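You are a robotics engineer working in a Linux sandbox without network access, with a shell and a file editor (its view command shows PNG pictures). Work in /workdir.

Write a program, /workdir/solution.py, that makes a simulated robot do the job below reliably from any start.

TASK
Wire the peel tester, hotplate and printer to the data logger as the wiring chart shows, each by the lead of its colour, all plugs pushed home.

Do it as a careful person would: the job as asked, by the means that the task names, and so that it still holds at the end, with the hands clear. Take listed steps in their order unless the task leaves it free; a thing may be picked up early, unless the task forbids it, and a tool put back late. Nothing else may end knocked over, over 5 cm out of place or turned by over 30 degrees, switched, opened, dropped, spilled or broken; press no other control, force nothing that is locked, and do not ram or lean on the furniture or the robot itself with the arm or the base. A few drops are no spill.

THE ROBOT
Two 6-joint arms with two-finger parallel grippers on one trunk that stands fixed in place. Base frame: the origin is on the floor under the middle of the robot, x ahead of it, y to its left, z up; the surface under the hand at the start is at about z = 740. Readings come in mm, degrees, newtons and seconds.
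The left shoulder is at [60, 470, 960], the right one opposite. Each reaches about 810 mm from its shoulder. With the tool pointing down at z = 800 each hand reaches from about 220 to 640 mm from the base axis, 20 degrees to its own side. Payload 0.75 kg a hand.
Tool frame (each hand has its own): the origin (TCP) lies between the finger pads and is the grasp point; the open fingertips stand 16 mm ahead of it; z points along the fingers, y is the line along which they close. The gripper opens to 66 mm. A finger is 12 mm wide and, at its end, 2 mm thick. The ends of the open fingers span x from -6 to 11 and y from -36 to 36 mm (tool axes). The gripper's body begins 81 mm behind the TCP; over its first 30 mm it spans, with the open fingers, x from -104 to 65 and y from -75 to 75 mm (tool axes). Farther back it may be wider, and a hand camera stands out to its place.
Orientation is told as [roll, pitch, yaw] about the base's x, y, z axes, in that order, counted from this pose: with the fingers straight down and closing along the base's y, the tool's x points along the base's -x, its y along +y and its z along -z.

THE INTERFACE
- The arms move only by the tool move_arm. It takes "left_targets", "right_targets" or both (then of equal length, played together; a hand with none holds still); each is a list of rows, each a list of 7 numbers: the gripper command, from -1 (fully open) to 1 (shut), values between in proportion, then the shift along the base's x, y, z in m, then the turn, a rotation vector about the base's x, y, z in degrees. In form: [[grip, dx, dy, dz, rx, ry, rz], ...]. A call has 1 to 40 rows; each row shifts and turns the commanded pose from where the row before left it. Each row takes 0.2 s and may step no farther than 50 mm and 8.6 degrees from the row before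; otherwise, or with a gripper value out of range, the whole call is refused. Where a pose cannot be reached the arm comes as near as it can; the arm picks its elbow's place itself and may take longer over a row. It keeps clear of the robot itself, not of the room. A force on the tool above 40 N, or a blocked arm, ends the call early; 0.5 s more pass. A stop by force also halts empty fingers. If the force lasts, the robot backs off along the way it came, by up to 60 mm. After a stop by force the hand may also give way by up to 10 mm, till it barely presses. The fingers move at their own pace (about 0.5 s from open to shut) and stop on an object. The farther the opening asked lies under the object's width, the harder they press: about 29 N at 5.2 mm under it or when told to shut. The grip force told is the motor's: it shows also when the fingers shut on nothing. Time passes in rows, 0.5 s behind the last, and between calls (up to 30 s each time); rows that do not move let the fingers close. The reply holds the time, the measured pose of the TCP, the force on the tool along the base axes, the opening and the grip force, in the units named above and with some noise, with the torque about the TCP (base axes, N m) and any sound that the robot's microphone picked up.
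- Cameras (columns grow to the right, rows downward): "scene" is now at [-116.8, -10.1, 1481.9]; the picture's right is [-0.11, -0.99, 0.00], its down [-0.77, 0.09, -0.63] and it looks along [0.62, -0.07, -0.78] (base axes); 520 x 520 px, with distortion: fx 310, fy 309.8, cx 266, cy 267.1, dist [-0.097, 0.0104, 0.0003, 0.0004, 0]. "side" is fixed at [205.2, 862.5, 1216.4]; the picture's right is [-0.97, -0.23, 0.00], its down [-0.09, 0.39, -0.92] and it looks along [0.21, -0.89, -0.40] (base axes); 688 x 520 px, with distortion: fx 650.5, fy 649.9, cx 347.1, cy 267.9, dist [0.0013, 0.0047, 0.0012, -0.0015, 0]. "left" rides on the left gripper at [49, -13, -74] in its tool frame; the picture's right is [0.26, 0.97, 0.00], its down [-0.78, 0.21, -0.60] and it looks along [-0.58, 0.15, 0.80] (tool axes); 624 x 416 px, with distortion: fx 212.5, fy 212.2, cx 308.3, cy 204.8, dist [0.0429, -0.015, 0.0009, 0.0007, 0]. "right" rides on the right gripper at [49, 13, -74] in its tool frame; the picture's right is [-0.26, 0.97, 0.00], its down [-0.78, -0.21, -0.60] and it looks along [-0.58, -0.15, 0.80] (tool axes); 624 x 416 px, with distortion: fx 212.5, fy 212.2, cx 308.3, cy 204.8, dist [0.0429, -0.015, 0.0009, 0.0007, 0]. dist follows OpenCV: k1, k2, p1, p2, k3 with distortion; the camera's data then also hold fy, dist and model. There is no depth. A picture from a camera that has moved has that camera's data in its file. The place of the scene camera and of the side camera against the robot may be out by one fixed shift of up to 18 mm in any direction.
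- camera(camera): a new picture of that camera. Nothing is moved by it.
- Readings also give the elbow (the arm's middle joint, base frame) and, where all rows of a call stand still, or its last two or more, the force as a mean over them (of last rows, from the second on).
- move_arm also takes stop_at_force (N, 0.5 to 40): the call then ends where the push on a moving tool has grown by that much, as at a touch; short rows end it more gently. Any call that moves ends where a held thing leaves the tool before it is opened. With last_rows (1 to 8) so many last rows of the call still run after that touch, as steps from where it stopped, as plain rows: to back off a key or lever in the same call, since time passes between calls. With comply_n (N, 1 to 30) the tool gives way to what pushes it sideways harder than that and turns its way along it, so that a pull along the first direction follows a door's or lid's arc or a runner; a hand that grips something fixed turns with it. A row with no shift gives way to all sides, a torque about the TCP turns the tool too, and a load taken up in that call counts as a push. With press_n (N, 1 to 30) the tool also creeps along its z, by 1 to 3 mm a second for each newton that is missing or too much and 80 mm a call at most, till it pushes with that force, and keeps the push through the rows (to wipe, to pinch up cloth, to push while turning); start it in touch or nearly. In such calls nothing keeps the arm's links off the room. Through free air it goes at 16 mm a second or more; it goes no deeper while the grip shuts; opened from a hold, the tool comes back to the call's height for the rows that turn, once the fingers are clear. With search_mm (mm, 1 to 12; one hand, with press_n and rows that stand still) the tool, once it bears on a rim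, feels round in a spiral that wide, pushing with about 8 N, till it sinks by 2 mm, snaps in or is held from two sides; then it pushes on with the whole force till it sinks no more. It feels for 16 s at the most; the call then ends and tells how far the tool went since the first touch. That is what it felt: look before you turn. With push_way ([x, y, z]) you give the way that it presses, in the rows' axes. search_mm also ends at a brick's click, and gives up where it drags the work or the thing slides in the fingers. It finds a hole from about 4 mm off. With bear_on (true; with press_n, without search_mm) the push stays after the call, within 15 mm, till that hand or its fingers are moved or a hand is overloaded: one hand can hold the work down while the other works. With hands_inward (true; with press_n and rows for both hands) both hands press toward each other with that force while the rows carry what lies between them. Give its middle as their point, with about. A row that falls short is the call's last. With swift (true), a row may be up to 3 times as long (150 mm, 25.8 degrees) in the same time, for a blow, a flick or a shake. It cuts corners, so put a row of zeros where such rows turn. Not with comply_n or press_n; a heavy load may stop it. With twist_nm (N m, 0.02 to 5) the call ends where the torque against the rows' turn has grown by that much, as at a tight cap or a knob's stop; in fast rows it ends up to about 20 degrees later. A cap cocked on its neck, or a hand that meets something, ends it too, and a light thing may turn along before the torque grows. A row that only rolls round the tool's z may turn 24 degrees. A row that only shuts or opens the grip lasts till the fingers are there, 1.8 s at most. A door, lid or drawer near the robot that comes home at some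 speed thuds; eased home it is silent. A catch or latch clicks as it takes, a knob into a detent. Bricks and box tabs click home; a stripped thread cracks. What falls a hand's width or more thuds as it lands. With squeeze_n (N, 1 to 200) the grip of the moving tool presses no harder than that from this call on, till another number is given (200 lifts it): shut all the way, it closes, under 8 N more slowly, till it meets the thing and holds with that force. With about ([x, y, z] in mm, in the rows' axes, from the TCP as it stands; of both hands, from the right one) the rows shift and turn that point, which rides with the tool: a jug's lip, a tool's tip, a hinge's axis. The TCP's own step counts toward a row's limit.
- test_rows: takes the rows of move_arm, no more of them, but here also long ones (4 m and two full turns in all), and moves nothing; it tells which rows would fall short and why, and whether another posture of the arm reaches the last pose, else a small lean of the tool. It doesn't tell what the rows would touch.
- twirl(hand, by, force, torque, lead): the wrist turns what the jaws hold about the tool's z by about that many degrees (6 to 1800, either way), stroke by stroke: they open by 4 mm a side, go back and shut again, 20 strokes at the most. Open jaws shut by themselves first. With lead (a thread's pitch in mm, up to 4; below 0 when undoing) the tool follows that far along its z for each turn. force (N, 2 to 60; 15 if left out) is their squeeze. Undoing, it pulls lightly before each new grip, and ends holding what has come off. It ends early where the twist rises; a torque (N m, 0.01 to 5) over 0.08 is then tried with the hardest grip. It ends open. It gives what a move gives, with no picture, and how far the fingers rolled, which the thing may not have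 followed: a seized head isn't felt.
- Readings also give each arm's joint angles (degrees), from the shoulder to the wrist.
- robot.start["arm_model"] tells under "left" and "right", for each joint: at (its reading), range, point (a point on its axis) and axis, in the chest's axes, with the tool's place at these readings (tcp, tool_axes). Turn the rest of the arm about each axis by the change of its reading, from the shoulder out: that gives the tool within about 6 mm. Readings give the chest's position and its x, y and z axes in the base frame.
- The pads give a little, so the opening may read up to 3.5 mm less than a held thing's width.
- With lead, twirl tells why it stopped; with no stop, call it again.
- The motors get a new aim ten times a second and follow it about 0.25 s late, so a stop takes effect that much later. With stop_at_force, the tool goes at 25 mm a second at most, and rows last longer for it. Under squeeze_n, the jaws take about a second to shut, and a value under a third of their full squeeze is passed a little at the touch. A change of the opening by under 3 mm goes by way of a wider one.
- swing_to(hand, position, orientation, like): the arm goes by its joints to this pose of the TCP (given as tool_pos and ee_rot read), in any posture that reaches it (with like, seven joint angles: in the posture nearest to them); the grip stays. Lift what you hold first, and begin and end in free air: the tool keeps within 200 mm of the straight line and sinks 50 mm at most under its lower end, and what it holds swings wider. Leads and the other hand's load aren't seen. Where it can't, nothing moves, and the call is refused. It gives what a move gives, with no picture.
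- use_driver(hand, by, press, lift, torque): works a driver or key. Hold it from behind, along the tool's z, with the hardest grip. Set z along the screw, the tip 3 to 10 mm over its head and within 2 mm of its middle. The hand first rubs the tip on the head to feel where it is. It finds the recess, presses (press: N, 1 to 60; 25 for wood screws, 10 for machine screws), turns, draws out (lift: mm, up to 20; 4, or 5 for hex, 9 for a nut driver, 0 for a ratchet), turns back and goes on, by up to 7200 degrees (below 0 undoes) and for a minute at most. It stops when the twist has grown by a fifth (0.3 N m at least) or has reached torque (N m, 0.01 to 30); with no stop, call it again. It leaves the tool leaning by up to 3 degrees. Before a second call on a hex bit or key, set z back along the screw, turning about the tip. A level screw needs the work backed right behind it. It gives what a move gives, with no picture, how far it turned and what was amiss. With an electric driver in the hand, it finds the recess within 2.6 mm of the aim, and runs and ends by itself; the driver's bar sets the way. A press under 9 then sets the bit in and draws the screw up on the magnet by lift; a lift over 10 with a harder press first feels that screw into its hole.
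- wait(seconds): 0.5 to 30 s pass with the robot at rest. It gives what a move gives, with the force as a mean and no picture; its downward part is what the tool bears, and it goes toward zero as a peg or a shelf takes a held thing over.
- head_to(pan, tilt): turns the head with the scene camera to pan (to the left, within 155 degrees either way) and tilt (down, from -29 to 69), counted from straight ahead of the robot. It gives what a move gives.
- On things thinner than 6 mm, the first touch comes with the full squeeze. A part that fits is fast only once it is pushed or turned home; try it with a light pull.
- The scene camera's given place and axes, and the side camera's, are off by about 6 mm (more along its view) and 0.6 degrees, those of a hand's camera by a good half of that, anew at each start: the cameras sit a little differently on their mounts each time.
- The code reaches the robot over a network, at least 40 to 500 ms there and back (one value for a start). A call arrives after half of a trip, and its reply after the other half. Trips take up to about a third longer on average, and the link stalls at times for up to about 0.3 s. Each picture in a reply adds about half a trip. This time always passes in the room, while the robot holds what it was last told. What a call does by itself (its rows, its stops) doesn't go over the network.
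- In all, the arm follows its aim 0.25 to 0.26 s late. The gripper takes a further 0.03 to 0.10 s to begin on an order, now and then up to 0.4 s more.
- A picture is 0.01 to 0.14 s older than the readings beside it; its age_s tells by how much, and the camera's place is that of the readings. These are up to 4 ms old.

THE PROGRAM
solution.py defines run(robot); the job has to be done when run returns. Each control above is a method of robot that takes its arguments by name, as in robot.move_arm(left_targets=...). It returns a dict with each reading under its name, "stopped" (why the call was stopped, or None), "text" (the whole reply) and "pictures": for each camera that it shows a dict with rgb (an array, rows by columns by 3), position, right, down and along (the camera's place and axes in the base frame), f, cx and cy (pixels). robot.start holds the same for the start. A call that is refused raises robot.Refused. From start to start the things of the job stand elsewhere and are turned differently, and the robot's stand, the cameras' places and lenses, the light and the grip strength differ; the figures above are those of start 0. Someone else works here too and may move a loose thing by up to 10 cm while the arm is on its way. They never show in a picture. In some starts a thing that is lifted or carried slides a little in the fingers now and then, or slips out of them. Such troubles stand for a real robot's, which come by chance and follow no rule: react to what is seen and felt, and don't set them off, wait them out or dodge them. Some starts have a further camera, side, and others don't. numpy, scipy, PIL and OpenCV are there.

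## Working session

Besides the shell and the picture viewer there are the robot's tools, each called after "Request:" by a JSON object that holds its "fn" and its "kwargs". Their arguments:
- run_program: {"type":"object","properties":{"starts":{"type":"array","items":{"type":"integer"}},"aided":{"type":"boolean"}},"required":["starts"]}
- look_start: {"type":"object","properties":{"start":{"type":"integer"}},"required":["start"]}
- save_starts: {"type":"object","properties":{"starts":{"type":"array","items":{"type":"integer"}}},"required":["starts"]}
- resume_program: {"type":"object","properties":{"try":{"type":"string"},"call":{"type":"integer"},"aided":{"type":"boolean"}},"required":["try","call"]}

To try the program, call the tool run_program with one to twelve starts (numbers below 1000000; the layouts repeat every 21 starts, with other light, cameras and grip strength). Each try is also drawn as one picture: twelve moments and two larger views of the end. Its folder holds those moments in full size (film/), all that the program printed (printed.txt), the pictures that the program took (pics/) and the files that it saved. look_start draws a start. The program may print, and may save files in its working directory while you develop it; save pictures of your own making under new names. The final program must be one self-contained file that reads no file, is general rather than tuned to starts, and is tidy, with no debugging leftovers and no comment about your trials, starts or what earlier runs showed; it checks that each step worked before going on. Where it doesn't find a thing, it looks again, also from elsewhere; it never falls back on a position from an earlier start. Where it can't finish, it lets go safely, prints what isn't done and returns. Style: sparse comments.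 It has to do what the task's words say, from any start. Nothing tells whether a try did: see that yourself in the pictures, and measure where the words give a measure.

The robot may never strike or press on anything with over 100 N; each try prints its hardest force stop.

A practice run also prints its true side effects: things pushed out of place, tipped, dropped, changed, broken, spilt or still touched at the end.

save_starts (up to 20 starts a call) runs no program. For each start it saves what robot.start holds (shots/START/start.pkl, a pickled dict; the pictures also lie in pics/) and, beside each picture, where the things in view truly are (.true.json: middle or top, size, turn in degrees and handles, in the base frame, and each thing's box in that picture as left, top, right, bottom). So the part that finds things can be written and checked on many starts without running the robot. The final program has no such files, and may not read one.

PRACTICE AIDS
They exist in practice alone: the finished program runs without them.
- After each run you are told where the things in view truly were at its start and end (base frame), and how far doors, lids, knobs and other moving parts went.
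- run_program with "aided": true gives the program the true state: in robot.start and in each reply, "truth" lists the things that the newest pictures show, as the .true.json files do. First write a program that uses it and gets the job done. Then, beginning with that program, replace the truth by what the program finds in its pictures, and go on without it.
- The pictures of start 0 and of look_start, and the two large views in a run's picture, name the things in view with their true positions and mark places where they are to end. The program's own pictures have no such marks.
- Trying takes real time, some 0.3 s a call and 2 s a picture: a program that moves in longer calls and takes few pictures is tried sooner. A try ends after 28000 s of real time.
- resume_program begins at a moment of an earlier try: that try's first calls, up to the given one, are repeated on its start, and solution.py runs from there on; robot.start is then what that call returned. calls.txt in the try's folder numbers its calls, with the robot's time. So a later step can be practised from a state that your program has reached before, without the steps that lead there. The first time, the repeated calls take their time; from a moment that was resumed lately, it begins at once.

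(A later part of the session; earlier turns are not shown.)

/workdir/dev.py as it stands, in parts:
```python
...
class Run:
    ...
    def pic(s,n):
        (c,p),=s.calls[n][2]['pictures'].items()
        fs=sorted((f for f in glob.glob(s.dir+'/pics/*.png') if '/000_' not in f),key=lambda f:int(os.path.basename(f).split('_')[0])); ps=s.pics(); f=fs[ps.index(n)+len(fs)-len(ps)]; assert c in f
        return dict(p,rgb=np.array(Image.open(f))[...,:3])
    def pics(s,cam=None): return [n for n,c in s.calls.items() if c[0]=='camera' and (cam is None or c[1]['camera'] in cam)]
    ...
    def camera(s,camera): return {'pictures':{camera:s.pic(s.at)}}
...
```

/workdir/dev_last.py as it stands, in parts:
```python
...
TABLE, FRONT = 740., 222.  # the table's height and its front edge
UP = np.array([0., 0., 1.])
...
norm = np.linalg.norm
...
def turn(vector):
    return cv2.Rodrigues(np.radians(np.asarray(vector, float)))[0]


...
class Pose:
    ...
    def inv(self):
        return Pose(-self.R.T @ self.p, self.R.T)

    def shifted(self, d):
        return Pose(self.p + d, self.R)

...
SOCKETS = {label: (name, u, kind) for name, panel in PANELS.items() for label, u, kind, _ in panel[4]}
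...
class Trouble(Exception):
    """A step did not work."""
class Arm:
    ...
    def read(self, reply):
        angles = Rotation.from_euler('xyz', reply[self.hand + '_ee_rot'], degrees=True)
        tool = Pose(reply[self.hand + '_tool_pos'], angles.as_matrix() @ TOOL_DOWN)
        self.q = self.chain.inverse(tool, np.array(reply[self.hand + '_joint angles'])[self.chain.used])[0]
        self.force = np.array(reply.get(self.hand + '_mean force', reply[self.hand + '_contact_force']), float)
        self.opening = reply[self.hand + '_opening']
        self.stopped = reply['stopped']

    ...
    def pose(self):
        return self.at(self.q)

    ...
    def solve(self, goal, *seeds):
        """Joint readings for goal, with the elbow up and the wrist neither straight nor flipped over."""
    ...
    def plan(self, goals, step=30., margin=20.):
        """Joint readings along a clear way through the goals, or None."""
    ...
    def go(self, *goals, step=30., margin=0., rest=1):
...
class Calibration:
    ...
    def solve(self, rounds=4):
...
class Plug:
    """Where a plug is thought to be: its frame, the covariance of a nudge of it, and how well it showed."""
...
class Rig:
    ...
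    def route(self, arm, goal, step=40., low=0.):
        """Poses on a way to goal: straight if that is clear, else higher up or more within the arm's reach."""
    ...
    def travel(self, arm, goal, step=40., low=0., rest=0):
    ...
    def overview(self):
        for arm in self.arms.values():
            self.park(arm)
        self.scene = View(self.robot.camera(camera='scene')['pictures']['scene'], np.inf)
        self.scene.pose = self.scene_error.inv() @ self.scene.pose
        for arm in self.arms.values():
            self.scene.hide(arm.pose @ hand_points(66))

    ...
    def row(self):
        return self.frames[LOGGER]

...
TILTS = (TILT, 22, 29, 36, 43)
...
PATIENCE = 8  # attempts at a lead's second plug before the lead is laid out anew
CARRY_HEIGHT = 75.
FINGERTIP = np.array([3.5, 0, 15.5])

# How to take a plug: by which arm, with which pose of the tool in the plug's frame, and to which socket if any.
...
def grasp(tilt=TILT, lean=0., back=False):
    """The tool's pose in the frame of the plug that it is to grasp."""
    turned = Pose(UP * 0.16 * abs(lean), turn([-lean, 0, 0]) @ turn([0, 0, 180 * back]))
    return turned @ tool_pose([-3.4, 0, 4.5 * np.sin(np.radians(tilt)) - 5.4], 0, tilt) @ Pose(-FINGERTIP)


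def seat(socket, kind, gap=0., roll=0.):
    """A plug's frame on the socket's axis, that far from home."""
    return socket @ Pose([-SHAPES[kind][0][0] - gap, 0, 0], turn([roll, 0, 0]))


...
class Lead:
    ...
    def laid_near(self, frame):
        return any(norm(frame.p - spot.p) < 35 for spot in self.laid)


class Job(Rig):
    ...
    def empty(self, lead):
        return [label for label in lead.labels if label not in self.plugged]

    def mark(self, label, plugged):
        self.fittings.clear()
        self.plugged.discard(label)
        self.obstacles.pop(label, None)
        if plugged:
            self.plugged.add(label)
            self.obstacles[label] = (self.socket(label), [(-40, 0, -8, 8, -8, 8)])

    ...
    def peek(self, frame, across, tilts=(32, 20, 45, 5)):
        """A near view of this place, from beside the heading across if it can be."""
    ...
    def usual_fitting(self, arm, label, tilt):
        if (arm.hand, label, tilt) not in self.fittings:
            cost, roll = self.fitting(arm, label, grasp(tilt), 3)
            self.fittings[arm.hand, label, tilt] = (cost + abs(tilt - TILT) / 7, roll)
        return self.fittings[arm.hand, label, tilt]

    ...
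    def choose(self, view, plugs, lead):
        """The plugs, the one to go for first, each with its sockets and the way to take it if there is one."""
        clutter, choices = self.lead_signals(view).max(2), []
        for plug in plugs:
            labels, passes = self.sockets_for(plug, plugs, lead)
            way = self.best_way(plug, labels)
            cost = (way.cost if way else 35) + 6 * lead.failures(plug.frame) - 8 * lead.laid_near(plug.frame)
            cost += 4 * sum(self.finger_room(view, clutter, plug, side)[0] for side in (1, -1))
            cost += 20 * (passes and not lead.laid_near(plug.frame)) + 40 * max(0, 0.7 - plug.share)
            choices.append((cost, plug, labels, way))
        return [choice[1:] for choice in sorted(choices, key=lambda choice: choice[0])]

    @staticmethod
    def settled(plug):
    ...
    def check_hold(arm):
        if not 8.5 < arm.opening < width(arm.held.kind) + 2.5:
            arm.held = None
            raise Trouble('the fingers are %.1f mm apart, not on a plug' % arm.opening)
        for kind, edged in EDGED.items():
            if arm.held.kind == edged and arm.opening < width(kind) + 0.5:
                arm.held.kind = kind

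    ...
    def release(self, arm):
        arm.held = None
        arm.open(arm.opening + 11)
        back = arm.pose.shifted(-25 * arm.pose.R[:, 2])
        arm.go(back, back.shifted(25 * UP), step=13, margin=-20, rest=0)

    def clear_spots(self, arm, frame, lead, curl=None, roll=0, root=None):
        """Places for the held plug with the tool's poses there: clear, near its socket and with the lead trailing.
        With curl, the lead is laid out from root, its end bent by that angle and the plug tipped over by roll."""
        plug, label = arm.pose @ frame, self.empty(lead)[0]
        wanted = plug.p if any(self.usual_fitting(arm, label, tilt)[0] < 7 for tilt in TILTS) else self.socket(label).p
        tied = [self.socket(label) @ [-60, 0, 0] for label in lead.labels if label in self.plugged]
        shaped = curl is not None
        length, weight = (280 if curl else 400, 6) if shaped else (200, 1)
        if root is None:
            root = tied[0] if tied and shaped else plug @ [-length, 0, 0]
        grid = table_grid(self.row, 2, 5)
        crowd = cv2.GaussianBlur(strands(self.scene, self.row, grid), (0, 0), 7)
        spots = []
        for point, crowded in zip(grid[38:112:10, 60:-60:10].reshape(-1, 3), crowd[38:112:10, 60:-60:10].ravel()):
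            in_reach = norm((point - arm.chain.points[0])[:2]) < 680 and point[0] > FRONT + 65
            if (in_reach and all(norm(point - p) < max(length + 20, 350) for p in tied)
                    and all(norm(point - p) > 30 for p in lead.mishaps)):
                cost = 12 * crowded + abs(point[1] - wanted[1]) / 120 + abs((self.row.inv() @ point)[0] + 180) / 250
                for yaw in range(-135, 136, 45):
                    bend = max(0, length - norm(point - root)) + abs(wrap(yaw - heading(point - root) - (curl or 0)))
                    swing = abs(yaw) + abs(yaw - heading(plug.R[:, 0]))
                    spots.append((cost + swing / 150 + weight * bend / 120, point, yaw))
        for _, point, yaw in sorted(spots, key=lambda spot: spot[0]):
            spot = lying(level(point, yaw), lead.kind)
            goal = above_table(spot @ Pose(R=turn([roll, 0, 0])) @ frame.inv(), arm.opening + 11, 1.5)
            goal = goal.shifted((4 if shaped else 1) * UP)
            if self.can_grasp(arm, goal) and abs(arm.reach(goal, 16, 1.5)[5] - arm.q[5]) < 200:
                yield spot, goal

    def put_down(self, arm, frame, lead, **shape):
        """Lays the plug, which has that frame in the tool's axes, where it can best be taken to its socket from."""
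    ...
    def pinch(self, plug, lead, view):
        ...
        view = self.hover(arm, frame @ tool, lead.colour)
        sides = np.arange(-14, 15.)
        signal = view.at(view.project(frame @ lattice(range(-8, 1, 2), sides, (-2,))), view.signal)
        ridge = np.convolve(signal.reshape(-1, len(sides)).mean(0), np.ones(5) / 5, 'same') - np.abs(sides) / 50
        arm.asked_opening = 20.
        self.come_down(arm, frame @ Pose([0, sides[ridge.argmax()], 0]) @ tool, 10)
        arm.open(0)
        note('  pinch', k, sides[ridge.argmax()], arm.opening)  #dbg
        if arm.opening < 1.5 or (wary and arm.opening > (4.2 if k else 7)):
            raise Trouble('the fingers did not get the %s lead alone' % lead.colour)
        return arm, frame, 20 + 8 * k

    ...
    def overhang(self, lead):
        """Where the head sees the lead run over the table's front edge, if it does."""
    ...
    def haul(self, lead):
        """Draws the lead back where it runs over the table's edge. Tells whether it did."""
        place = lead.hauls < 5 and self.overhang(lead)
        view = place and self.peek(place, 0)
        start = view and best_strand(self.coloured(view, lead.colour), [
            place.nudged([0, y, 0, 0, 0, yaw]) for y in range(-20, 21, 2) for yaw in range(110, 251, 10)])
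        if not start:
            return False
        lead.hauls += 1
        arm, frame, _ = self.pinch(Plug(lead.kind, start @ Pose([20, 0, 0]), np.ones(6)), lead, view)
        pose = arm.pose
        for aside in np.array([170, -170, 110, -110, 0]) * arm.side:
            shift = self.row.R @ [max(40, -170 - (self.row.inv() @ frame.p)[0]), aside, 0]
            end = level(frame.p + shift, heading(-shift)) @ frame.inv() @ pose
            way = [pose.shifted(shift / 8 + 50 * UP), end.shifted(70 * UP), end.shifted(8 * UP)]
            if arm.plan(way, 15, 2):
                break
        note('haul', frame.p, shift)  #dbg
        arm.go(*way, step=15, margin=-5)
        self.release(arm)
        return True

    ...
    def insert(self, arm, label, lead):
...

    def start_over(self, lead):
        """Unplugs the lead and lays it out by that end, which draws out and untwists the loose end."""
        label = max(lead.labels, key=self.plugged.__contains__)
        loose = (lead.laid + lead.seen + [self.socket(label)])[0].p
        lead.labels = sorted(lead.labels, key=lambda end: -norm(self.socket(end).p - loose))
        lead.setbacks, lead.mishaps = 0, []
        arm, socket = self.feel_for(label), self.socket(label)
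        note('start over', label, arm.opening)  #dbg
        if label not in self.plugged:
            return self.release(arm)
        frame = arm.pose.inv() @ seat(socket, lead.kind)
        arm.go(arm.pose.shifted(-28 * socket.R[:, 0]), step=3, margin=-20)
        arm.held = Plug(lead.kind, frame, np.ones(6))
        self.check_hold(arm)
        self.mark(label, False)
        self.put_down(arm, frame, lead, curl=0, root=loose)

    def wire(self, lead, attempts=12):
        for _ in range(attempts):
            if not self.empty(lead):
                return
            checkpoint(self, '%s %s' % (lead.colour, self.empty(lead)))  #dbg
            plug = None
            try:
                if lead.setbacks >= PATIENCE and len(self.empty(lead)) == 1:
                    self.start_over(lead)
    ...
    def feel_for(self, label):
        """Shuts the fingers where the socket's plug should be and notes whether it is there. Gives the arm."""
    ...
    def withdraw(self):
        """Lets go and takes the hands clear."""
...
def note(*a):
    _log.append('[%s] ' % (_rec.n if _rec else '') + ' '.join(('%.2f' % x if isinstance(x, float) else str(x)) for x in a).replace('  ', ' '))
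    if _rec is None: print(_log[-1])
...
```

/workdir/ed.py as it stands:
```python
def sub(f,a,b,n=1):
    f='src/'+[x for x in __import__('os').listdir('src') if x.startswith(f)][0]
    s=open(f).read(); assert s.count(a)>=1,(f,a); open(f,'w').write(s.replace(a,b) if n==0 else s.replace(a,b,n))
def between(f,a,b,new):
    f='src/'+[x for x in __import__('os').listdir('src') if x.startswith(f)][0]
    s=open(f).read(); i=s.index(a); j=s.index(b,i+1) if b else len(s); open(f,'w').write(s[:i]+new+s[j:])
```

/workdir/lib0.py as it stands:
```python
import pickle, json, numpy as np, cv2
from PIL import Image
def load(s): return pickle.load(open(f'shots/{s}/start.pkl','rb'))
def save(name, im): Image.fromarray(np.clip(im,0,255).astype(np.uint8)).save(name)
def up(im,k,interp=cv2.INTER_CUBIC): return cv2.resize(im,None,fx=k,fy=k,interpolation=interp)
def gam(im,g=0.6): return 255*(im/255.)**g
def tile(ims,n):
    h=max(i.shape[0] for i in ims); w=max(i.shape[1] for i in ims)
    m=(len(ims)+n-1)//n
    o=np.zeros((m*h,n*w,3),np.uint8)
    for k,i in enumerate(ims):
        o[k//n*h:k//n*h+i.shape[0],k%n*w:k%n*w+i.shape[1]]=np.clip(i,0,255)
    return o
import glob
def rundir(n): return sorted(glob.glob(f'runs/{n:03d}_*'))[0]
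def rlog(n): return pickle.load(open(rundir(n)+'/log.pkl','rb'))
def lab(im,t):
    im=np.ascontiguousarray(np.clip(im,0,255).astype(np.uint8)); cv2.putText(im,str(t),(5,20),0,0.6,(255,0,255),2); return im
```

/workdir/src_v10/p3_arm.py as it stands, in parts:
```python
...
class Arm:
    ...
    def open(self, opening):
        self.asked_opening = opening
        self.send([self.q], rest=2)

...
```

View /workdir/v/a.png

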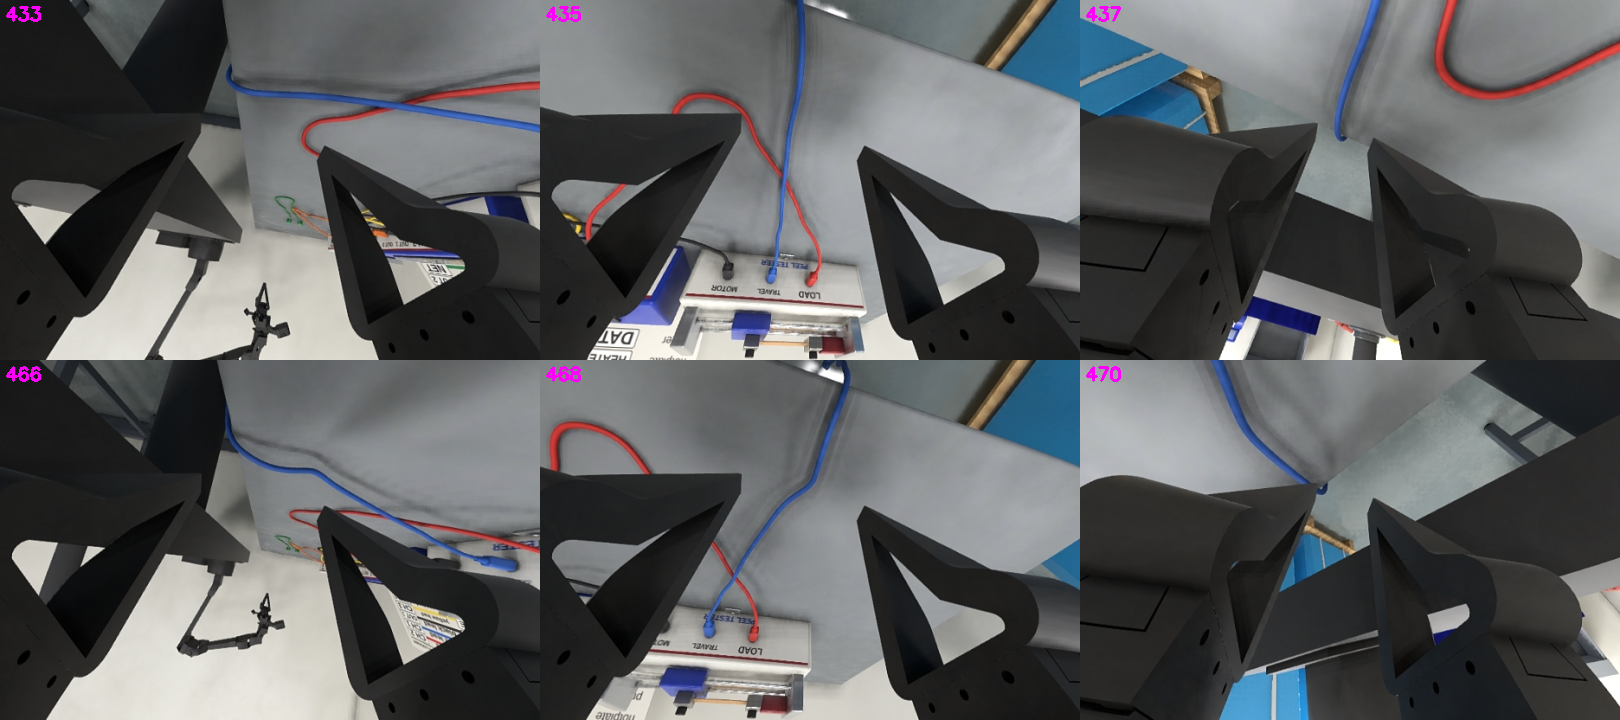

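```bash
cd /workdir && cat build.py ed.py; cat src/dev_rec.py; python3 - <<'EOF'
import json,glob
f=sorted(glob.glob('/workdir/shots/*/pics/*scene*.true.json'))[0]
d=json.load(open(f)); 
for t in (d if isinstance(d,list) else d.get('things',d)):
    s=json.dumps(t)
    if 'blue' in s or 'lead' in s: print(s[:260])
EOF
sed -n '/def plan/,/def creep/p' src/p3_arm.py
```

```text
import sys,glob,re
parts=[open(f).read() for f in sorted(glob.glob('src/p*.py'))]
if sys.argv[1]=='final':
    txt=''.join(parts)
    txt=''.join(l for l in txt.splitlines(True) if not l.rstrip().endswith('#dbg'))
else:
    txt=''.join(parts)+open('src/dev_rec.py').read()+'\n'+open(sys.argv[1]).read()
    if len(sys.argv)>2:
        import pickle
        R={}
        for a in sys.argv[2:]:
            run,ck,more=a.split(':'); C=pickle.load(open('runs/%s/calls.pkl'%run,'rb')); c=[C[k][2] for k in C if k<=int(ck) and 'clock' in C[k][2]][-1]
            R[round(c['clock'],1)]=(run,int(ck),int(more))
        txt+="\nRESUME=%r\n"%R
    else: txt+="\nRESUME=None\n"
    txt+="def run(robot): harness(robot, main, RESUME)\n"
compile(txt,'solution.py','exec')
open('solution.py','w').write(txt)
print(len(txt.splitlines()),'lines')
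def sub(f,a,b,n=1):
    f='src/'+[x for x in __import__('os').listdir('src') if x.startswith(f)][0]
    s=open(f).read(); assert s.count(a)>=1,(f,a); open(f,'w').write(s.replace(a,b) if n==0 else s.replace(a,b,n))
def between(f,a,b,new):
    f='src/'+[x for x in __import__('os').listdir('src') if x.startswith(f)][0]
    s=open(f).read(); i=s.index(a); j=s.index(b,i+1) if b else len(s); open(f,'w').write(s[:i]+new+s[j:])

# ---- development harness
import pickle, sys, types, time, io, traceback
np.set_printoptions(precision=2, suppress=True, linewidth=220)
_log = []
CAP = 1500
_rec = None
def note(*a):
    _log.append('[%s] ' % (_rec.n if _rec else '') + ' '.join(('%.2f' % x if isinstance(x, float) else str(x)) for x in a).replace('  ', ' '))
    if _rec is None: print(_log[-1])
def _register():
    m = types.ModuleType('sol'); sys.modules['sol'] = m
    for k, v in list(globals().items()):
        if isinstance(v, type) and v.__module__ in (globals().get('__name__'), 'builtins', 'sol') and k[0].isupper():
            try: v.__module__ = 'sol'; setattr(m, k, v)
            except TypeError: pass
class _P(pickle.Pickler):
    def persistent_id(s, o):
        if isinstance(o, Recorder): return 'robot'
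        if isinstance(o, Panel): return 'panel:' + o.name
def _loads(path, robot):
    _register()
    class U(pickle.Unpickler):
        def persistent_load(s, i): return robot if i == 'robot' else Panel(i[6:])
    return U(open(path, 'rb')).load()
def checkpoint(state, tag=''):
    if _rec is None: return
    _register(); note('checkpoint', tag)
    with open('ck_%d.pkl' % _rec.n, 'wb') as f: _P(f).dump(state)
    _rec.dump()
class Recorder:
    def __init__(s, robot, n=0):
        global _rec
        _rec = s
        s._r = robot; s.calls = {}; s.start = robot.start; s.Refused = robot.Refused; s.n = n; s.truth = robot.start.get('truth'); s.t0 = time.time()
    def __getattr__(s, name):
        if name.startswith('_'): raise AttributeError(name)
        def call(**kw):
            s.n += 1; t = time.time()
            if s.n > CAP: raise RuntimeError('cap')
            r = getattr(s._r, name)(**kw)
            e = {k: v for k, v in r.items() if k != 'pictures'}
            e['pictures'] = {c: {k: v for k, v in p.items() if k != 'rgb'} for c, p in (r.get('pictures') or {}).items()}
            if r.get('truth') is not None: s.truth = r['truth']
            s.calls[s.n] = (name, kw, e, time.time() - t)
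            return r
        return call
    def dump(s):
        pickle.dump(s.calls, open('calls.pkl', 'wb')); open('log.txt', 'w').write('\n'.join(_log) + '\n')
def harness(robot, main, resume=None):
    global CAP
    if resume:
        *resume, more = resume[min(resume, key=lambda t: abs(t - robot.start.get('clock', 1e9)))]; resume = tuple(resume); CAP = resume[1] + more
    r = Recorder(robot, resume[1] if resume else 0)
    try:
        if resume: main(r, _loads('/workdir/runs/%s/ck_%d.pkl' % resume, r))
        else: main(r)
    except Exception:
        note(traceback.format_exc()); print(traceback.format_exc()[-(40 if r.n > CAP else 600):])
    finally:
        note('wall', time.time() - r.t0, 'in calls', sum(c[3] for c in r.calls.values())); r.dump()
{"name": "red lead", "centre": [424.0, 189.0, 743.0], "corners": [[362.0, 300.0, 746.0], [447.0, 81.0, 742.0], [480.0, 92.0, 742.0], [401.0, 314.0, 747.0]], "top_z": 747.0, "box": [135, 268, 217, 309]}
{"name": "blue lead", "centre": [258.0, -213.0, 742.0], "corners": [[220.0, -106.0, 742.0], [263.0, -341.0, 746.0], [302.0, -334.0, 746.0], [248.0, -97.0, 742.0]], "top_z": 746.0, "box": [284, 303, 374, 341]}
{"name": "blue plug", "centre": [267.0, -365.0, 746.0], "size": [12.0, 12.0, 52.0], "yaw": -169.0, "tilt": 90, "foot_top_z": [740.0, 752.0], "box": [373, 309, 390, 317]}
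{"name": "blue plug", "centre": [307.0, -357.0, 746.0], "size": [12.0, 12.0, 52.0], "yaw": -169.0, "tilt": 90, "foot_top_z": [740.0, 752.0], "box": [366, 297, 382, 304]}
{"name": "black lead", "centre": [431.0, 202.0, 745.0], "corners": [[385.0, 98.0, 744.0], [417.0, 90.0, 745.0], [474.0, 319.0, 746.0], [432.0, 333.0, 746.0]], "top_z": 747.0, "box": [130, 276, 215, 297]}
{"name": "yellow lead", "centre": [316.0, 112.0, 742.0], "corners": [[270.0, 231.0, 746.0], [320.0, -1.0, 742.0], [353.0, 4.0, 742.0], [309.0, 240.0, 746.0]], "top_z": 746.0, "box": [158, 300, 248, 337]}
{"name": "orange lead", "centre": [486.0, -189.0, 742.0], "corners": [[458.0, -314.0, 746.0], [498.0, -316.0, 746.0], [510.0, -78.0, 742.0], [482.0, -74.0, 742.0]], "top_z": 746.0, "box": [263, 250, 344, 266]}
{"name": "green lead", "centre": [418.0, -77.0, 742.0], "corners": [[371.0, -196.0, 746.0], [410.0, -205.0, 746.0], [458.0, 31.0, 742.0], [429.0, 38.0, 742.0]], "top_z": 746.0, "box": [228, 271, 312, 289]}
    def plan(self, goals, step=30., margin=20.):
        """Joint readings along a clear way through the goals, or None."""
        path = [self.q]
        for goal in goals:
            first = path[-1]
            last = self.solve(goal, first, self.chain.q0)
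            if last is None:
                return None
            count = int(max(norm(goal.p - self.at(first).p) / step, np.abs(last - first).max() / 7.5)) + 1
            path += [first + t * (last - first) for t in np.arange(1, count + 1) / count]
        hand = hand_points(round(self.opening if self.held else self.asked_opening))
        if self.held:
            hand = np.r_[hand, self.held.frame @ plug_parts(self.held.kind)[2]]
        places = [self.at(q) @ hand for q in path]
        gaps = np.array([clearance(place, self.obstacles) for place in places])
        run = np.r_[0, np.cumsum(norm(np.diff(places, axis=0), axis=2).mean(1))]
        needed = np.minimum(np.minimum(gaps[0] + 0.1 * run, max(gaps[-1], 3) + 0.1 * (run[-1] - run)) - 1.5, margin)
        return path if np.all(gaps >= needed) else None

    def send(self, commands, rest=1):
        """Runs through these joint commands, of which the first is the present one."""
        grip = float(np.clip(1 - self.asked_opening / 33, -1, 1))
        poses = [self.chain.forward(q)[0] for q in commands]
        rows = []
        for a, b in zip(poses, poses[1:]):
            shift, spin = b.p - a.p, turn_of(b.R @ a.R.T)
            count = int(max(norm(shift) / 49, norm(spin) / 8.4)) + 1
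            rows += [[grip] + (np.r_[shift / 1000, spin] / count).tolist()] * count
        rows += [[grip] + [0.] * 6] * rest
        for first in range(0, len(rows), 40):
            try:
                reply = self.robot.move_arm(**{self.hand + '_targets': rows[first:first + 40]})
            except self.robot.Refused as refusal:
                raise Trouble('a move of the %s arm was refused: %s' % (self.hand, refusal))
            self.read(reply)
            if self.stopped:
                break
        return reply

    def check(self):
        if self.stopped:
            self.slack = np.zeros(6)
            raise Trouble('the %s arm was stopped: %s' % (self.hand, self.stopped))

    def go(self, *goals, step=30., margin=0., rest=1):
        path = self.plan(goals, step, margin)
        if path is None:
            raise Trouble('the %s arm cannot go there' % self.hand)
        commands, run = [self.q + self.slack], np.zeros(6)
        for a, b in zip(path, path[1:]):
            run = np.where((b - a) * run >= 0, run, 0) + b - a
            self.slack = self.slack + (PLAY * np.sign(run) - self.slack) * np.clip(np.abs(run) / 0.1 - 0.3, 0, 1)
            commands.append(b + self.slack)
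        self.send(commands, rest)
        self.check()

    def line_up(self, goal, way, back=8.):
        """Backs off and comes to goal along way with every joint sliding. Gives what is left of the way."""
        end = self.solve(goal, self.q)
        start = self.solve(goal.shifted(-back * way), self.q)
        if end is None or start is None:
            raise Trouble('the %s arm cannot go there' % self.hand)
        sense = np.where(end >= start, 1, -1)
        start = end - sense * np.maximum(np.abs(end - start), 0.25)
        commands = [self.q + self.slack, start - sense * PLAY]
        self.slack = sense * PLAY
        self.send(commands + [start + t * (end - start) + self.slack for t in (0.1, 0.5, 0.8, 1)])
        self.check()
        miss = goal.p - self.pose.p
        self.blocked = norm(miss) > 6 and (norm(miss) > 13 or -self.force @ way > 6)
        if self.blocked:
            self.slack = self.slack + end - self.q
        return miss

    def command(self, joints):
        """Sets the joints' command. Tells whether a snap was heard."""
        start = self.q + self.slack
        reply = self.send([start, (start + joints) / 2, joints])
        self.slack = joints - self.q
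        self.check()
        return 'snap' in str(reply.get('heard'))

    def creep(self, shift, push=(0, 0, 0)):
```

```bash
cd /workdir && cp -r src src_v11 && cat > edit17.py <<'EOF'
from ed import *
sub('p6',"""            cost += 20 * (passes and not lead.laid_near(plug.frame)) + 40 * max(0, 0.7 - plug.share)
""","""            cost += 20 * (passes and not lead.laid_near(plug.frame)) + 40 * max(0, 0.7 - plug.share)
            # Laid down by its inner plug, a loose lead near the table's edge slides over it.
            inner = min(other.frame.p[0] for other in plugs) < min(plug.frame.p[0], FRONT + 130)
            cost += 30 * (inner and len(self.empty(lead)) > 1 and not (way and way.label))
""")
sub('p6',"""            in_reach = norm((point - arm.chain.points[0])[:2]) < 680 and point[0] > FRONT + 65
""","""            in_reach = norm((point - arm.chain.points[0])[:2]) < 680 and point[0] > FRONT + (65 if tied else 100)
""")
sub('p6',"""        place = lead.hauls < 5 and self.overhang(lead)
        view = place and self.peek(place, 0)
""","""        place = lead.hauls < 6 and self.overhang(lead)
        if place and lead.hauls % 2 and len(self.empty(lead)) == 1:
            lead.hauls += 1
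            self.start_over(lead, hoist=True)
            return True
        view = place and self.peek(place, 90, (5, 20))
""")
between('p6',"    def start_over(self, lead):","    def wire(self",'''    def hoist(self, arm):
        """Lifts the held plug so high that the other comes up over the table's edge. Gives the place below."""
        foot = self.row @ [-120, (self.row.inv() @ arm.pose.p)[1], TABLE - self.row.p[2]]
        top = Pose(foot + LEAD_LENGTH * UP, turn([0, -55, 0]))
        self.travel(arm, top @ arm.held.frame.inv(), step=15, low=CARRY_HEIGHT, rest=5)
        self.check_hold(arm)
        return foot

    def start_over(self, lead, hoist=False):
        """Unplugs the lead and lays it out by that end, which draws out and untwists the loose end."""
        label = max(lead.labels, key=self.plugged.__contains__)
        loose = (lead.laid + lead.seen + [self.socket(label)])[0].p
        lead.setbacks, lead.mishaps = 0, []
        arm, socket = self.feel_for(label), self.socket(label)
        note('start over', label, arm.opening)  #dbg
        if label not in self.plugged:
            return self.release(arm)
        frame = arm.pose.inv() @ seat(socket, lead.kind)
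        arm.go(arm.pose.shifted(-28 * socket.R[:, 0]), step=3, margin=-20)
        arm.held = Plug(lead.kind, frame, np.ones(6))
        self.check_hold(arm)
        self.mark(label, False)
        if hoist:
            loose = self.hoist(arm)
            self.robot.camera(camera='scene')  #dbg
        lead.labels = sorted(lead.labels, key=lambda end: -norm(self.socket(end).p - loose))
        self.put_down(arm, frame, lead, curl=0, root=loose)

''')
sub('p6',"CARRY_HEIGHT = 75.\n","CARRY_HEIGHT = 75.\nLEAD_LENGTH = 520.\n")
EOF
python3 edit17.py && cat > /tmp/h.py <<'EOF'
exec(open('/workdir/dev.py').read())
for run,ck in (('039_start321',410),('039_start356',145),('039_start322',382)):
    r=Run(run); j=r.ck(ck); j.fittings.clear(); print(run,j.row.p)
    for label in SOCKETS:
        j.mark(label,False)
        (_, roll), arm, tilt = min(((j.usual_fitting(arm, label, tilt), arm, tilt) for arm in j.arms.values() for tilt in TILTS), key=lambda way: way[0][0])
        kind=SOCKETS[label][2]; goal=seat(j.socket(label),kind,2,roll)@grasp(tilt).shifted(-UP)
        frame=goal.inv()@seat(j.socket(label),kind)
        here=goal.shifted(-28*j.socket(label).R[:,0]); arm.q=arm.solve(here,arm.chain.q0); arm.held=Plug(kind,frame,np.ones(6)); arm.opening=11
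        foot = j.row @ [-120, (j.row.inv() @ here.p)[1], TABLE - j.row.p[2]]
        out=[]
        for pitch in (40,55,70):
            top = Pose(foot + LEAD_LENGTH * UP, turn([0, -pitch, 0]))@frame.inv()
            g=j.route(arm,top,15,75); q=arm.solve(top,arm.q,arm.chain.q0)
            out.append(None if g is None else len(g))
            if pitch==55: qq=q
        print(label,arm.hand,tilt,roll,out,None if qq is None else qq.round(),norm(arm.pose.p-here.p).round())
EOF
python3 /tmp/h.py
```

```text
039_start321 [538.11   1.33 775.19]
LOAD left 15.0 0 [3, 3, 3] [ 42. -26. 102. -52.  54.  51.] 0.0
TRAVEL left 15.0 0 [3, 3, 3] [ 52. -19.  96. -59.  61.  59.] 0.0
MOTOR left 15.0 0 [3, 3, 3] [ 59.  -9.  87. -62.  66.  63.] 0.0
CH 1 left 22 -7 [3, 3, 3] [ 66.   3.  78. -71.  63.  74.] 0.0
CH 2 left 22 -14 [3, 3, 3] [ 67.   6.  74. -70.  58.  76.] 0.0
CH 3 left 22 -28 [3, 3, 3] [ 65.   6.  76. -67.  42.  81.] 0.0
OUT 1 right 22 21 [2, 2, 2] [ 68.  11.  69. -71.  53.  79.] 0.0
OUT 2 right 22 21 [3, 3, 3] [ 66.   3.  79. -72.  49.  81.] 0.0
NET right 22 0 [3, 3, 3] [ 69.   8.  71. -76.  73.  74.] 0.0
PROBE right 15.0 0 [3, 3, 3] [ 61.  -7.  84. -66.  68.  66.] 0.0
HEATER right 15.0 0 [3, 3, 3] [ 54. -17.  94. -63.  63.  62.] 0.0
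DATA right 15.0 0 [3, 3, 3] [ 33. -31. 105. -46.  48.  43.] 0.0
039_start356 [532.39 100.62 775.46]
LOAD left 15.0 0 [3, 3, 3] [ 14. -36. 108. -20.  40.  25.] 0.0
TRAVEL left 15.0 0 [3, 3, 3] [ 33. -32. 105. -42.  48.  48.] 0.0
MOTOR left 15.0 0 [3, 3, 3] [ 46. -25. 101. -54.  56.  61.] 0.0
CH 1 left 15.0 0 [3, 3, 3] [ 60.  -9.  87. -61.  67.  70.] 0.0
CH 2 left 15.0 0 [3, 3, 3] [ 63.  -2.  79. -62.  70.  71.] 0.0
CH 3 left 22 0 [3, 3, 3] [ 67.   4.  76. -72.  70.  79.] 0.0
OUT 1 left 22 -7 [3, 3, 3] [ 68.   7.  72. -70.  65.  80.] 0.0
OUT 2 left 22 -21 [3, 3, 3] [ 66.   7.  74. -67.  50.  85.] 0.0
NET right 43 0 [3, 3, 3] [ 74.  26.  59. -97.  72.  87.] 0.0
PROBE right 15.0 14 [3, 3, 3] [ 64.   1.  76. -58.  58.  69.] 0.0
HEATER right 15.0 0 [3, 3, 3] [ 64.  -2.  78. -63.  70.  67.] 0.0
DATA right 15.0 0 [3, 3, 3] [ 52. -20.  97. -58.  60.  61.] 0.0
039_start322 [533.1   99.55 775.22]
LOAD left 15.0 0 [3, 3, 3] [ 15. -36. 108. -23.  40.  22.] 0.0
TRAVEL left 15.0 0 [3, 3, 3] [ 34. -31. 105. -44.  48.  45.] 0.0
MOTOR left 15.0 0 [3, 3, 3] [ 47. -24. 100. -55.  56.  58.] 0.0
CH 1 left 15.0 0 [3, 3, 3] [ 60.  -9.  86. -63.  66.  67.] 0.0
CH 2 left 15.0 0 [3, 3, 3] [ 64.  -2.  78. -64.  70.  68.] 0.0
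CH 3 left 22 0 [3, 3, 3] [ 68.   4.  76. -74.  70.  75.] 0.0
OUT 1 left 22 -14 [3, 3, 3] [ 67.   3.  78. -70.  56.  80.] 0.0
OUT 2 left 22 -21 [3, 3, 3] [ 67.   7.  74. -69.  50.  81.] 0.0
NET right 43 0 [3, 3, 3] [ 73.  26.  59. -97.  72.  88.] 0.0
PROBE right 15.0 14 [3, 3, 3] [ 63.   1.  76. -57.  58.  70.] 0.0
HEATER right 15.0 0 [3, 3, 3] [ 63.  -1.  78. -63.  70.  68.] 0.0
DATA right 15.0 0 [3, 3, 3] [ 52. -20.  97. -57.  60.  62.] 0.0
```

```bash
cd /workdir && cat > e14.py <<'EOF'
def main(robot, job=None):
    job.fittings.clear()
    for lead in job.leads:
        if len(job.empty(lead)) == 1: job.wire(lead)
    job.withdraw(); job.overview()
    print('missing', [l for l in SOCKETS if l not in job.plugged])
EOF
python3 build.py e14.py 039_start321:410:260; sed -n '409,412p' runs/039_start321/calls.txt | cut -c1-150
```

```text
2000 lines
409 693.2 s move_arm
410 694.7 s move_arm
411 697.3 s move_arm
412 697.6 s camera
```

Request:
{"fn": "resume_program", "kwargs": {"try": "039_start321", "call": 410}}

```text
start 321: the program ran to its end; ended at 1282 s after 260 calls; force stops 0; side effects: lg blue lead a on the floor; lg blue lead b on the floor; picture: runs/040_start321/film.png
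truly, at the start (base frame, mm): red lead middle [253.0, 80.0, 743.0]; red plug middle [258.0, 232.0, 746.0], turned -10.0 degrees; red plug middle [298.0, 225.0, 746.0], turned -10.0 degrees; blue lead middle [270.0, -115.0, 742.0]; blue plug middle [258.0, -267.0, 746.0], turned -177.0 degrees; blue plug middle [298.0, -265.0, 746.0], turned -177.0 degrees; black lead middle [417.0, 72.0, 745.0]; black plug middle [426.0, 219.0, 747.0], turned -14.0 degrees; black plug middle [469.0, 213.0, 746.0], turned -12.0 degrees; yellow lead middle [379.0, 180.0, 743.0]; yellow plug middle [312.0, 306.0, 746.0], turned 7.0 degrees; yellow plug middle [345.0, 335.0, 746.0], turned 23.0 degrees; orange lead middle [466.0, -77.0, 742.0]; orange plug middle [430.0, -219.0, 746.0], turned 166.0 degrees; orange plug middle [469.0, -228.0, 746.0], turned 166.0 degrees; green lead middle [380.0, -139.0, 743.0]
truly, at the end (base frame, mm): red lead middle [391.0, 195.0, 754.0]; red plug middle [523.0, 330.0, 776.0], turned -90.0 degrees; red plug middle [523.0, 63.0, 776.0], turned -90.0 degrees; blue lead middle [288.0, 19.0, 41.0]; blue plug middle [215.0, -138.0, 6.0], turned -42.0 degrees; blue plug middle [175.0, 44.0, 26.0], turned 28.0 degrees; black lead middle [470.0, 41.0, 760.0]; black plug middle [521.0, 210.0, 776.0], turned -89.0 degrees; black plug middle [521.0, -21.0, 776.0], turned -90.0 degrees; yellow lead middle [467.0, -52.0, 759.0]; yellow plug middle [523.0, 21.0, 776.0], turned 90.0 degrees; yellow plug middle [523.0, -198.0, 776.0], turned 89.0 degrees; orange lead middle [408.0, -161.0, 755.0]; orange plug middle [521.0, -262.0, 776.0], turned -90.0 degrees; orange plug middle [521.0, -63.0, 776.0], turned -90.0 degrees; green lead middle [319.0, -151.0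, 742.0]
^^^^^^^^^^^^^^^^^^^^^
RuntimeError: cap
```

```bash
cd /workdir; ./lg 040_start321 | grep -v "plugs" | head -50 | cut -c1-170; python3 -c "
exec(open('dev.py').read())
r=Run('040_start321'); S=r.pics(('scene',)); print(S, [(k,c[2]['heard']) for k,c in r.calls.items() if c[2].get('heard')])
ims=[lab(r.pic(n)['rgb'][60:420],n) for n in S[:6]]
save('v/a.png',tile(ims,3))
"
```

```text
[410] checkpoint blue ['CH 1']
[432] overhang 0.5137462 [245.42 247.7 742. ]
[436] drag [0. 1. 2. 3. 4. 5. 6. 7.]
[440] down [-1.02 1.48 -0.79] 20.00 1.23 [-1.6 2.1 0.8]
[443] pinch 1 -5.00 1.40
[443] TROUBLE the fingers did not get the blue lead alone
[447] checkpoint blue ['CH 1']
[466] overhang 0.5095557 [245.43 251.7 742. ]
[469] reseat TRAVEL left 15.00 0 [-0.23 -0.45 0.63] [-3.6 2.7 1.5]
[470] start over TRAVEL 10.80
[474] put down [384.01 -78.47 746. ] -90.00 {'curl': 0, 'root': [418.45, 271.53, 740. ]}
[491] overhang 0.030012444 [245.67 439.7 742. ]
[546] way left CH 1 [225.39 376.72 746.37] [-24. -22. 5.]
[548] above [225.39 376.72 746.37] [ 2.59 2.34 -0.05] 0.00 0.00
[548] TROUBLE no blue plug lies there now
[548] checkpoint blue ['CH 1', 'TRAVEL']
[559] overhang 0.035912983 [245.17 47.7 742. ]
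[613] way left CH 1 [225.67 375.8 746.61] [-24. -22. 5.]
[615] above [225.67 375.8 746.61] [ 2.48 2.22 -0.05] 0.00 0.00
[615] TROUBLE no blue plug lies there now
[615] checkpoint blue ['CH 1', 'TRAVEL']
[626] overhang 0.033519503 [245.61 391.7 742. ]
[671] Traceback (most recent call last):
 File "solution.py", line 1985, in harness
 if resume: main(r, _loads('/workdir/runs/%s/ck_%d.pkl' % resume, r))
 ~~~~^^^^^^^^^^^^^^^^^^^^^^^^^^^^^^^^^^^^^^^^^^^^^^^^^^^^^
 File "solution.py", line 1995, in main
 if len(job.empty(lead)) == 1: job.wire(lead)
 ~~~~~~~~^^^^^^
 File "solution.py", line 1772, in wire
 ~~~~~~~~~~~~~~~^^^^^^
 ~~~~~~~~~~~^^^^^^^^^^^^^^^^^^^^^^^^^^^^^^^^^^^^^^^^^^^^^^^^^^^^^^^^^^^^
 File "solution.py", line 1250, in search
 view = self.peek(frame, across)
 File "solution.py", line 1239, in peek
 view = self.visit(arm, pose, low=65)
 File "solution.py", line 1070, in visit
 return arm.look()
 ~~~~~~~~^^
 File "solution.py", line 569, in look
 view = View(self.robot.camera(camera=self.hand)['pictures'][self.hand]
 ~~~~~~~~~~~~~~~~~^^^^^^^^^^^^^^^^^^
 File "solution.py", line 1969, in call
 if s.n > CAP: raise RuntimeError('cap')
 ^^^^^^^^^^^^^^^^^^^^^^^^^
RuntimeError: cap

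[671] wall 434.57 in calls 397.89
[412, 450, 474, 480, 550, 617] [(471, 'pop'), (477, 'thud'), (478, 'thud')]
```

View /workdir/v/a.png

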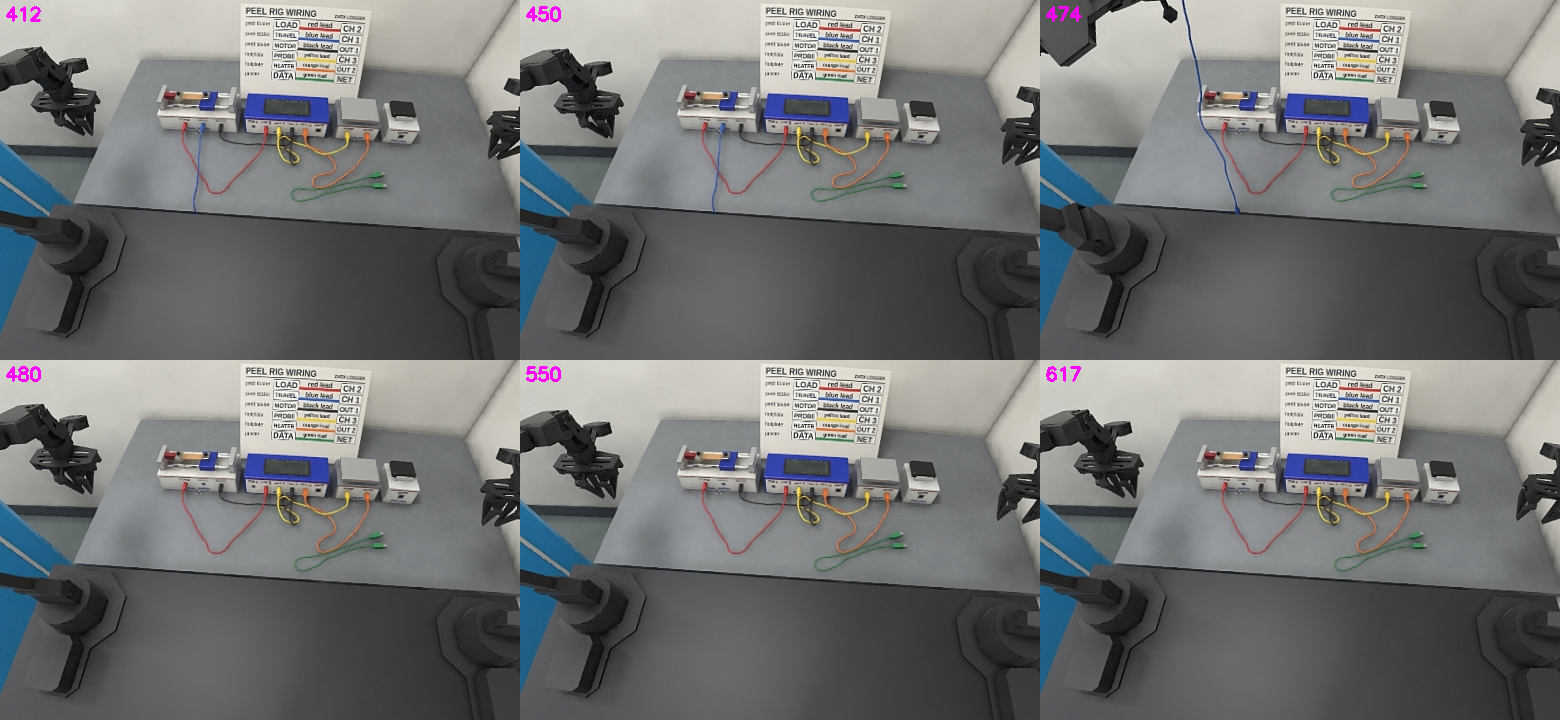

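```bash
cd /workdir && cat > edit18.py <<'EOF'
from ed import *
sub('p6',"            self.start_over(lead, hoist=True)\n","            self.hoist(lead)\n")
sub('p6',"if arm.opening < 1.5 or (wary","if arm.opening < 0.9 or (wary")
between('p6',"    def hoist(self, arm):","    def wire(self",'''    def unplug(self, lead):
        """Draws out the one end that is plugged in. Gives the arm that holds it, and its socket."""
        label = max(lead.labels, key=self.plugged.__contains__)
        lead.setbacks, lead.mishaps = 0, []
        arm, socket = self.feel_for(label), self.socket(label)
        note('unplug', label, arm.opening)  #dbg
        if label not in self.plugged:
            raise Trouble('there is no plug in %s' % label)
        frame = arm.pose.inv() @ seat(socket, lead.kind)
        arm.go(arm.pose.shifted(-28 * socket.R[:, 0]), step=3, margin=-20)
        arm.held = Plug(lead.kind, frame, np.ones(6))
        self.check_hold(arm)
        self.mark(label, False)
        return arm, label

    def hoist(self, lead):
        """Lifts the lead by its plugged end until the other comes up over the table's edge, and plugs it in again."""
        other = self.socket(self.empty(lead)[0])
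        arm, label = self.unplug(lead)
        socket = self.socket(label)
        top, *sides = (socket @ Pose([-160, aside, LEAD_LENGTH], turn([0, -55, 0])) @ arm.held.frame.inv()
                       for aside in np.array([0, 240, 160, -240, -160]) * np.sign(other.p[1] - socket.p[1]))
        self.travel(arm, top, step=15, low=CARRY_HEIGHT, rest=5)
        self.robot.camera(camera='scene')  #dbg
        arm.go(next((side for side in sides if arm.plan([side])), top), step=10, rest=10)
        self.robot.camera(camera='scene')  #dbg
        self.insert(arm, label, lead)

    def start_over(self, lead):
        """Unplugs the lead and lays it out by that end, which draws out and untwists the loose end."""
        arm, label = self.unplug(lead)
        loose = (lead.laid + lead.seen + [self.socket(label)])[0].p
        lead.labels = sorted(lead.labels, key=lambda end: -norm(self.socket(end).p - loose))
        self.put_down(arm, arm.held.frame, lead, curl=0, root=loose)

''')
sub('p6',"LEAD_LENGTH = 520.\n","LEAD_LENGTH = 555.\n")
EOF
python3 edit18.py && cat > e14.py <<'EOF'
def main(robot, job=None):
    job.fittings.clear()
    for lead in job.leads:
        if len(job.empty(lead)) == 1: lead.hauls = 1; job.wire(lead)
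    job.withdraw(); job.overview()
    print('missing', [l for l in SOCKETS if l not in job.plugged])
EOF
python3 build.py e14.py 039_start321:410:170; sed -n '/^class Plug/,/def loosened/p' src/p4_plug.py
```

```text
2007 lines
class Plug:
    """Where a plug is thought to be: its frame, the covariance of a nudge of it, and how well it showed."""

    def __init__(self, kind, frame, cover, share=0.):
        self.kind, self.frame, self.share = kind, frame, share
        self.cover = np.diag(np.square(cover, dtype=float)) if np.ndim(cover) == 1 else cover

    def loosened(self, spread):
```

Request:
{"fn": "resume_program", "kwargs": {"try": "039_start321", "call": 410}}

```text
start 321: the program ran to its end; ended at 877 s after 88 calls; force stops 0; side effects: none; picture: runs/041_start321/film.png
truly, at the start (base frame, mm): red lead middle [253.0, 80.0, 743.0]; red plug middle [258.0, 232.0, 746.0], turned -10.0 degrees; red plug middle [298.0, 225.0, 746.0], turned -10.0 degrees; blue lead middle [270.0, -115.0, 742.0]; blue plug middle [258.0, -267.0, 746.0], turned -177.0 degrees; blue plug middle [298.0, -265.0, 746.0], turned -177.0 degrees; black lead middle [417.0, 72.0, 745.0]; black plug middle [426.0, 219.0, 747.0], turned -14.0 degrees; black plug middle [469.0, 213.0, 746.0], turned -12.0 degrees; yellow lead middle [379.0, 180.0, 743.0]; yellow plug middle [312.0, 306.0, 746.0], turned 7.0 degrees; yellow plug middle [345.0, 335.0, 746.0], turned 23.0 degrees; orange lead middle [466.0, -77.0, 742.0]; orange plug middle [430.0, -219.0, 746.0], turned 166.0 degrees; orange plug middle [469.0, -228.0, 746.0], turned 166.0 degrees; green lead middle [380.0, -139.0, 743.0]
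truly, at the end (base frame, mm): red lead middle [391.0, 195.0, 754.0]; red plug middle [523.0, 330.0, 776.0], turned -90.0 degrees; red plug middle [523.0, 63.0, 776.0], turned -90.0 degrees; blue lead middle [378.0, 191.0, 755.0]; blue plug middle [523.0, 105.0, 776.0], turned -90.0 degrees; blue plug middle [523.0, 270.0, 776.0], turned -90.0 degrees; black lead middle [470.0, 41.0, 761.0]; black plug middle [521.0, 210.0, 776.0], turned -89.0 degrees; black plug middle [521.0, -21.0, 776.0], turned -90.0 degrees; yellow lead middle [468.0, -52.0, 759.0]; yellow plug middle [523.0, 21.0, 776.0], turned 90.0 degrees; yellow plug middle [523.0, -198.0, 776.0], turned 89.0 degrees; orange lead middle [414.0, -156.0, 755.0]; orange plug middle [521.0, -262.0, 776.0], turned -90.0 degrees; orange plug middle [521.0, -63.0, 776.0], turned -90.0 degrees; green lead middle [335.0, -146.0, 742.0]
missing ['NET', 'DATA']
```

```bash
cd /workdir; ./lg 041_start321 | grep -v "plugs\|shove" | head -30 | cut -c1-170; python3 -c "
exec(open('dev.py').read())
r=Run('041_start321'); S=r.pics(('scene',)); print(S, [(k,c[2]['heard']) for k,c in r.calls.items() if c[2].get('heard')])
ims=[lab(r.pic(n)['rgb'][60:320],n) for n in S[:6]]
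save('v/a.png',tile(ims,3))
"
```

```text
[410] checkpoint blue ['CH 1']
[432] overhang 0.50009 [245.42 247.7 742. ]
[435] reseat TRAVEL left 15.00 0 [-0.44 0.46 0.82] [-4.2 1.7 2.3]
[436] unplug TRAVEL 11.00
[444] slip? [ 0.88 -0.51] [-1.07 0.8 -2.41] 0.68
[444] socket [0. 0. 0.]
[444] checkpoint insert TRAVEL
[461] push left TRAVEL 0 True [-2.89 1.09 0.81] [13.79 -0.28 0.09] 0 94.44 11.00
[467] way left CH 1 [366.84 158.48 747.26] [ 0. -22. 0.]
[469] above [368.53 160.24 745.59] [-2.44 0.21 0. ] 1 0.94
[471] above [368.61 160.07 745.99] [-0.56 0.27 0. ] 1 1.00
[471] room 0 [0. 0.04] 7 5
[473] down [-1.18 0.82 -0.96] 24 0.44 [-3. 2.3 1.8]
[475] hold 10.80 [ 1.84 1.32 12.08] [ 0.17 1.32 1. 1.44 -0.39 -0.3 ] 0.94 1.00
[478] slip? [0.44 0.3 ] [-0.01 0.23 -0.52] 0.88
[478] socket [-0.45 0.28 0.18]
[478] checkpoint insert CH 1
[494] push left CH 1 0 True [-2.46 0.45 0.65] [12.72 0.15 0.41] -7 68.04 10.80
[498] wall 147.89 in calls 141.04
[412, 440, 442, 465, 498] [(437, 'pop'), (459, 'snap'), (492, 'snap')]
```

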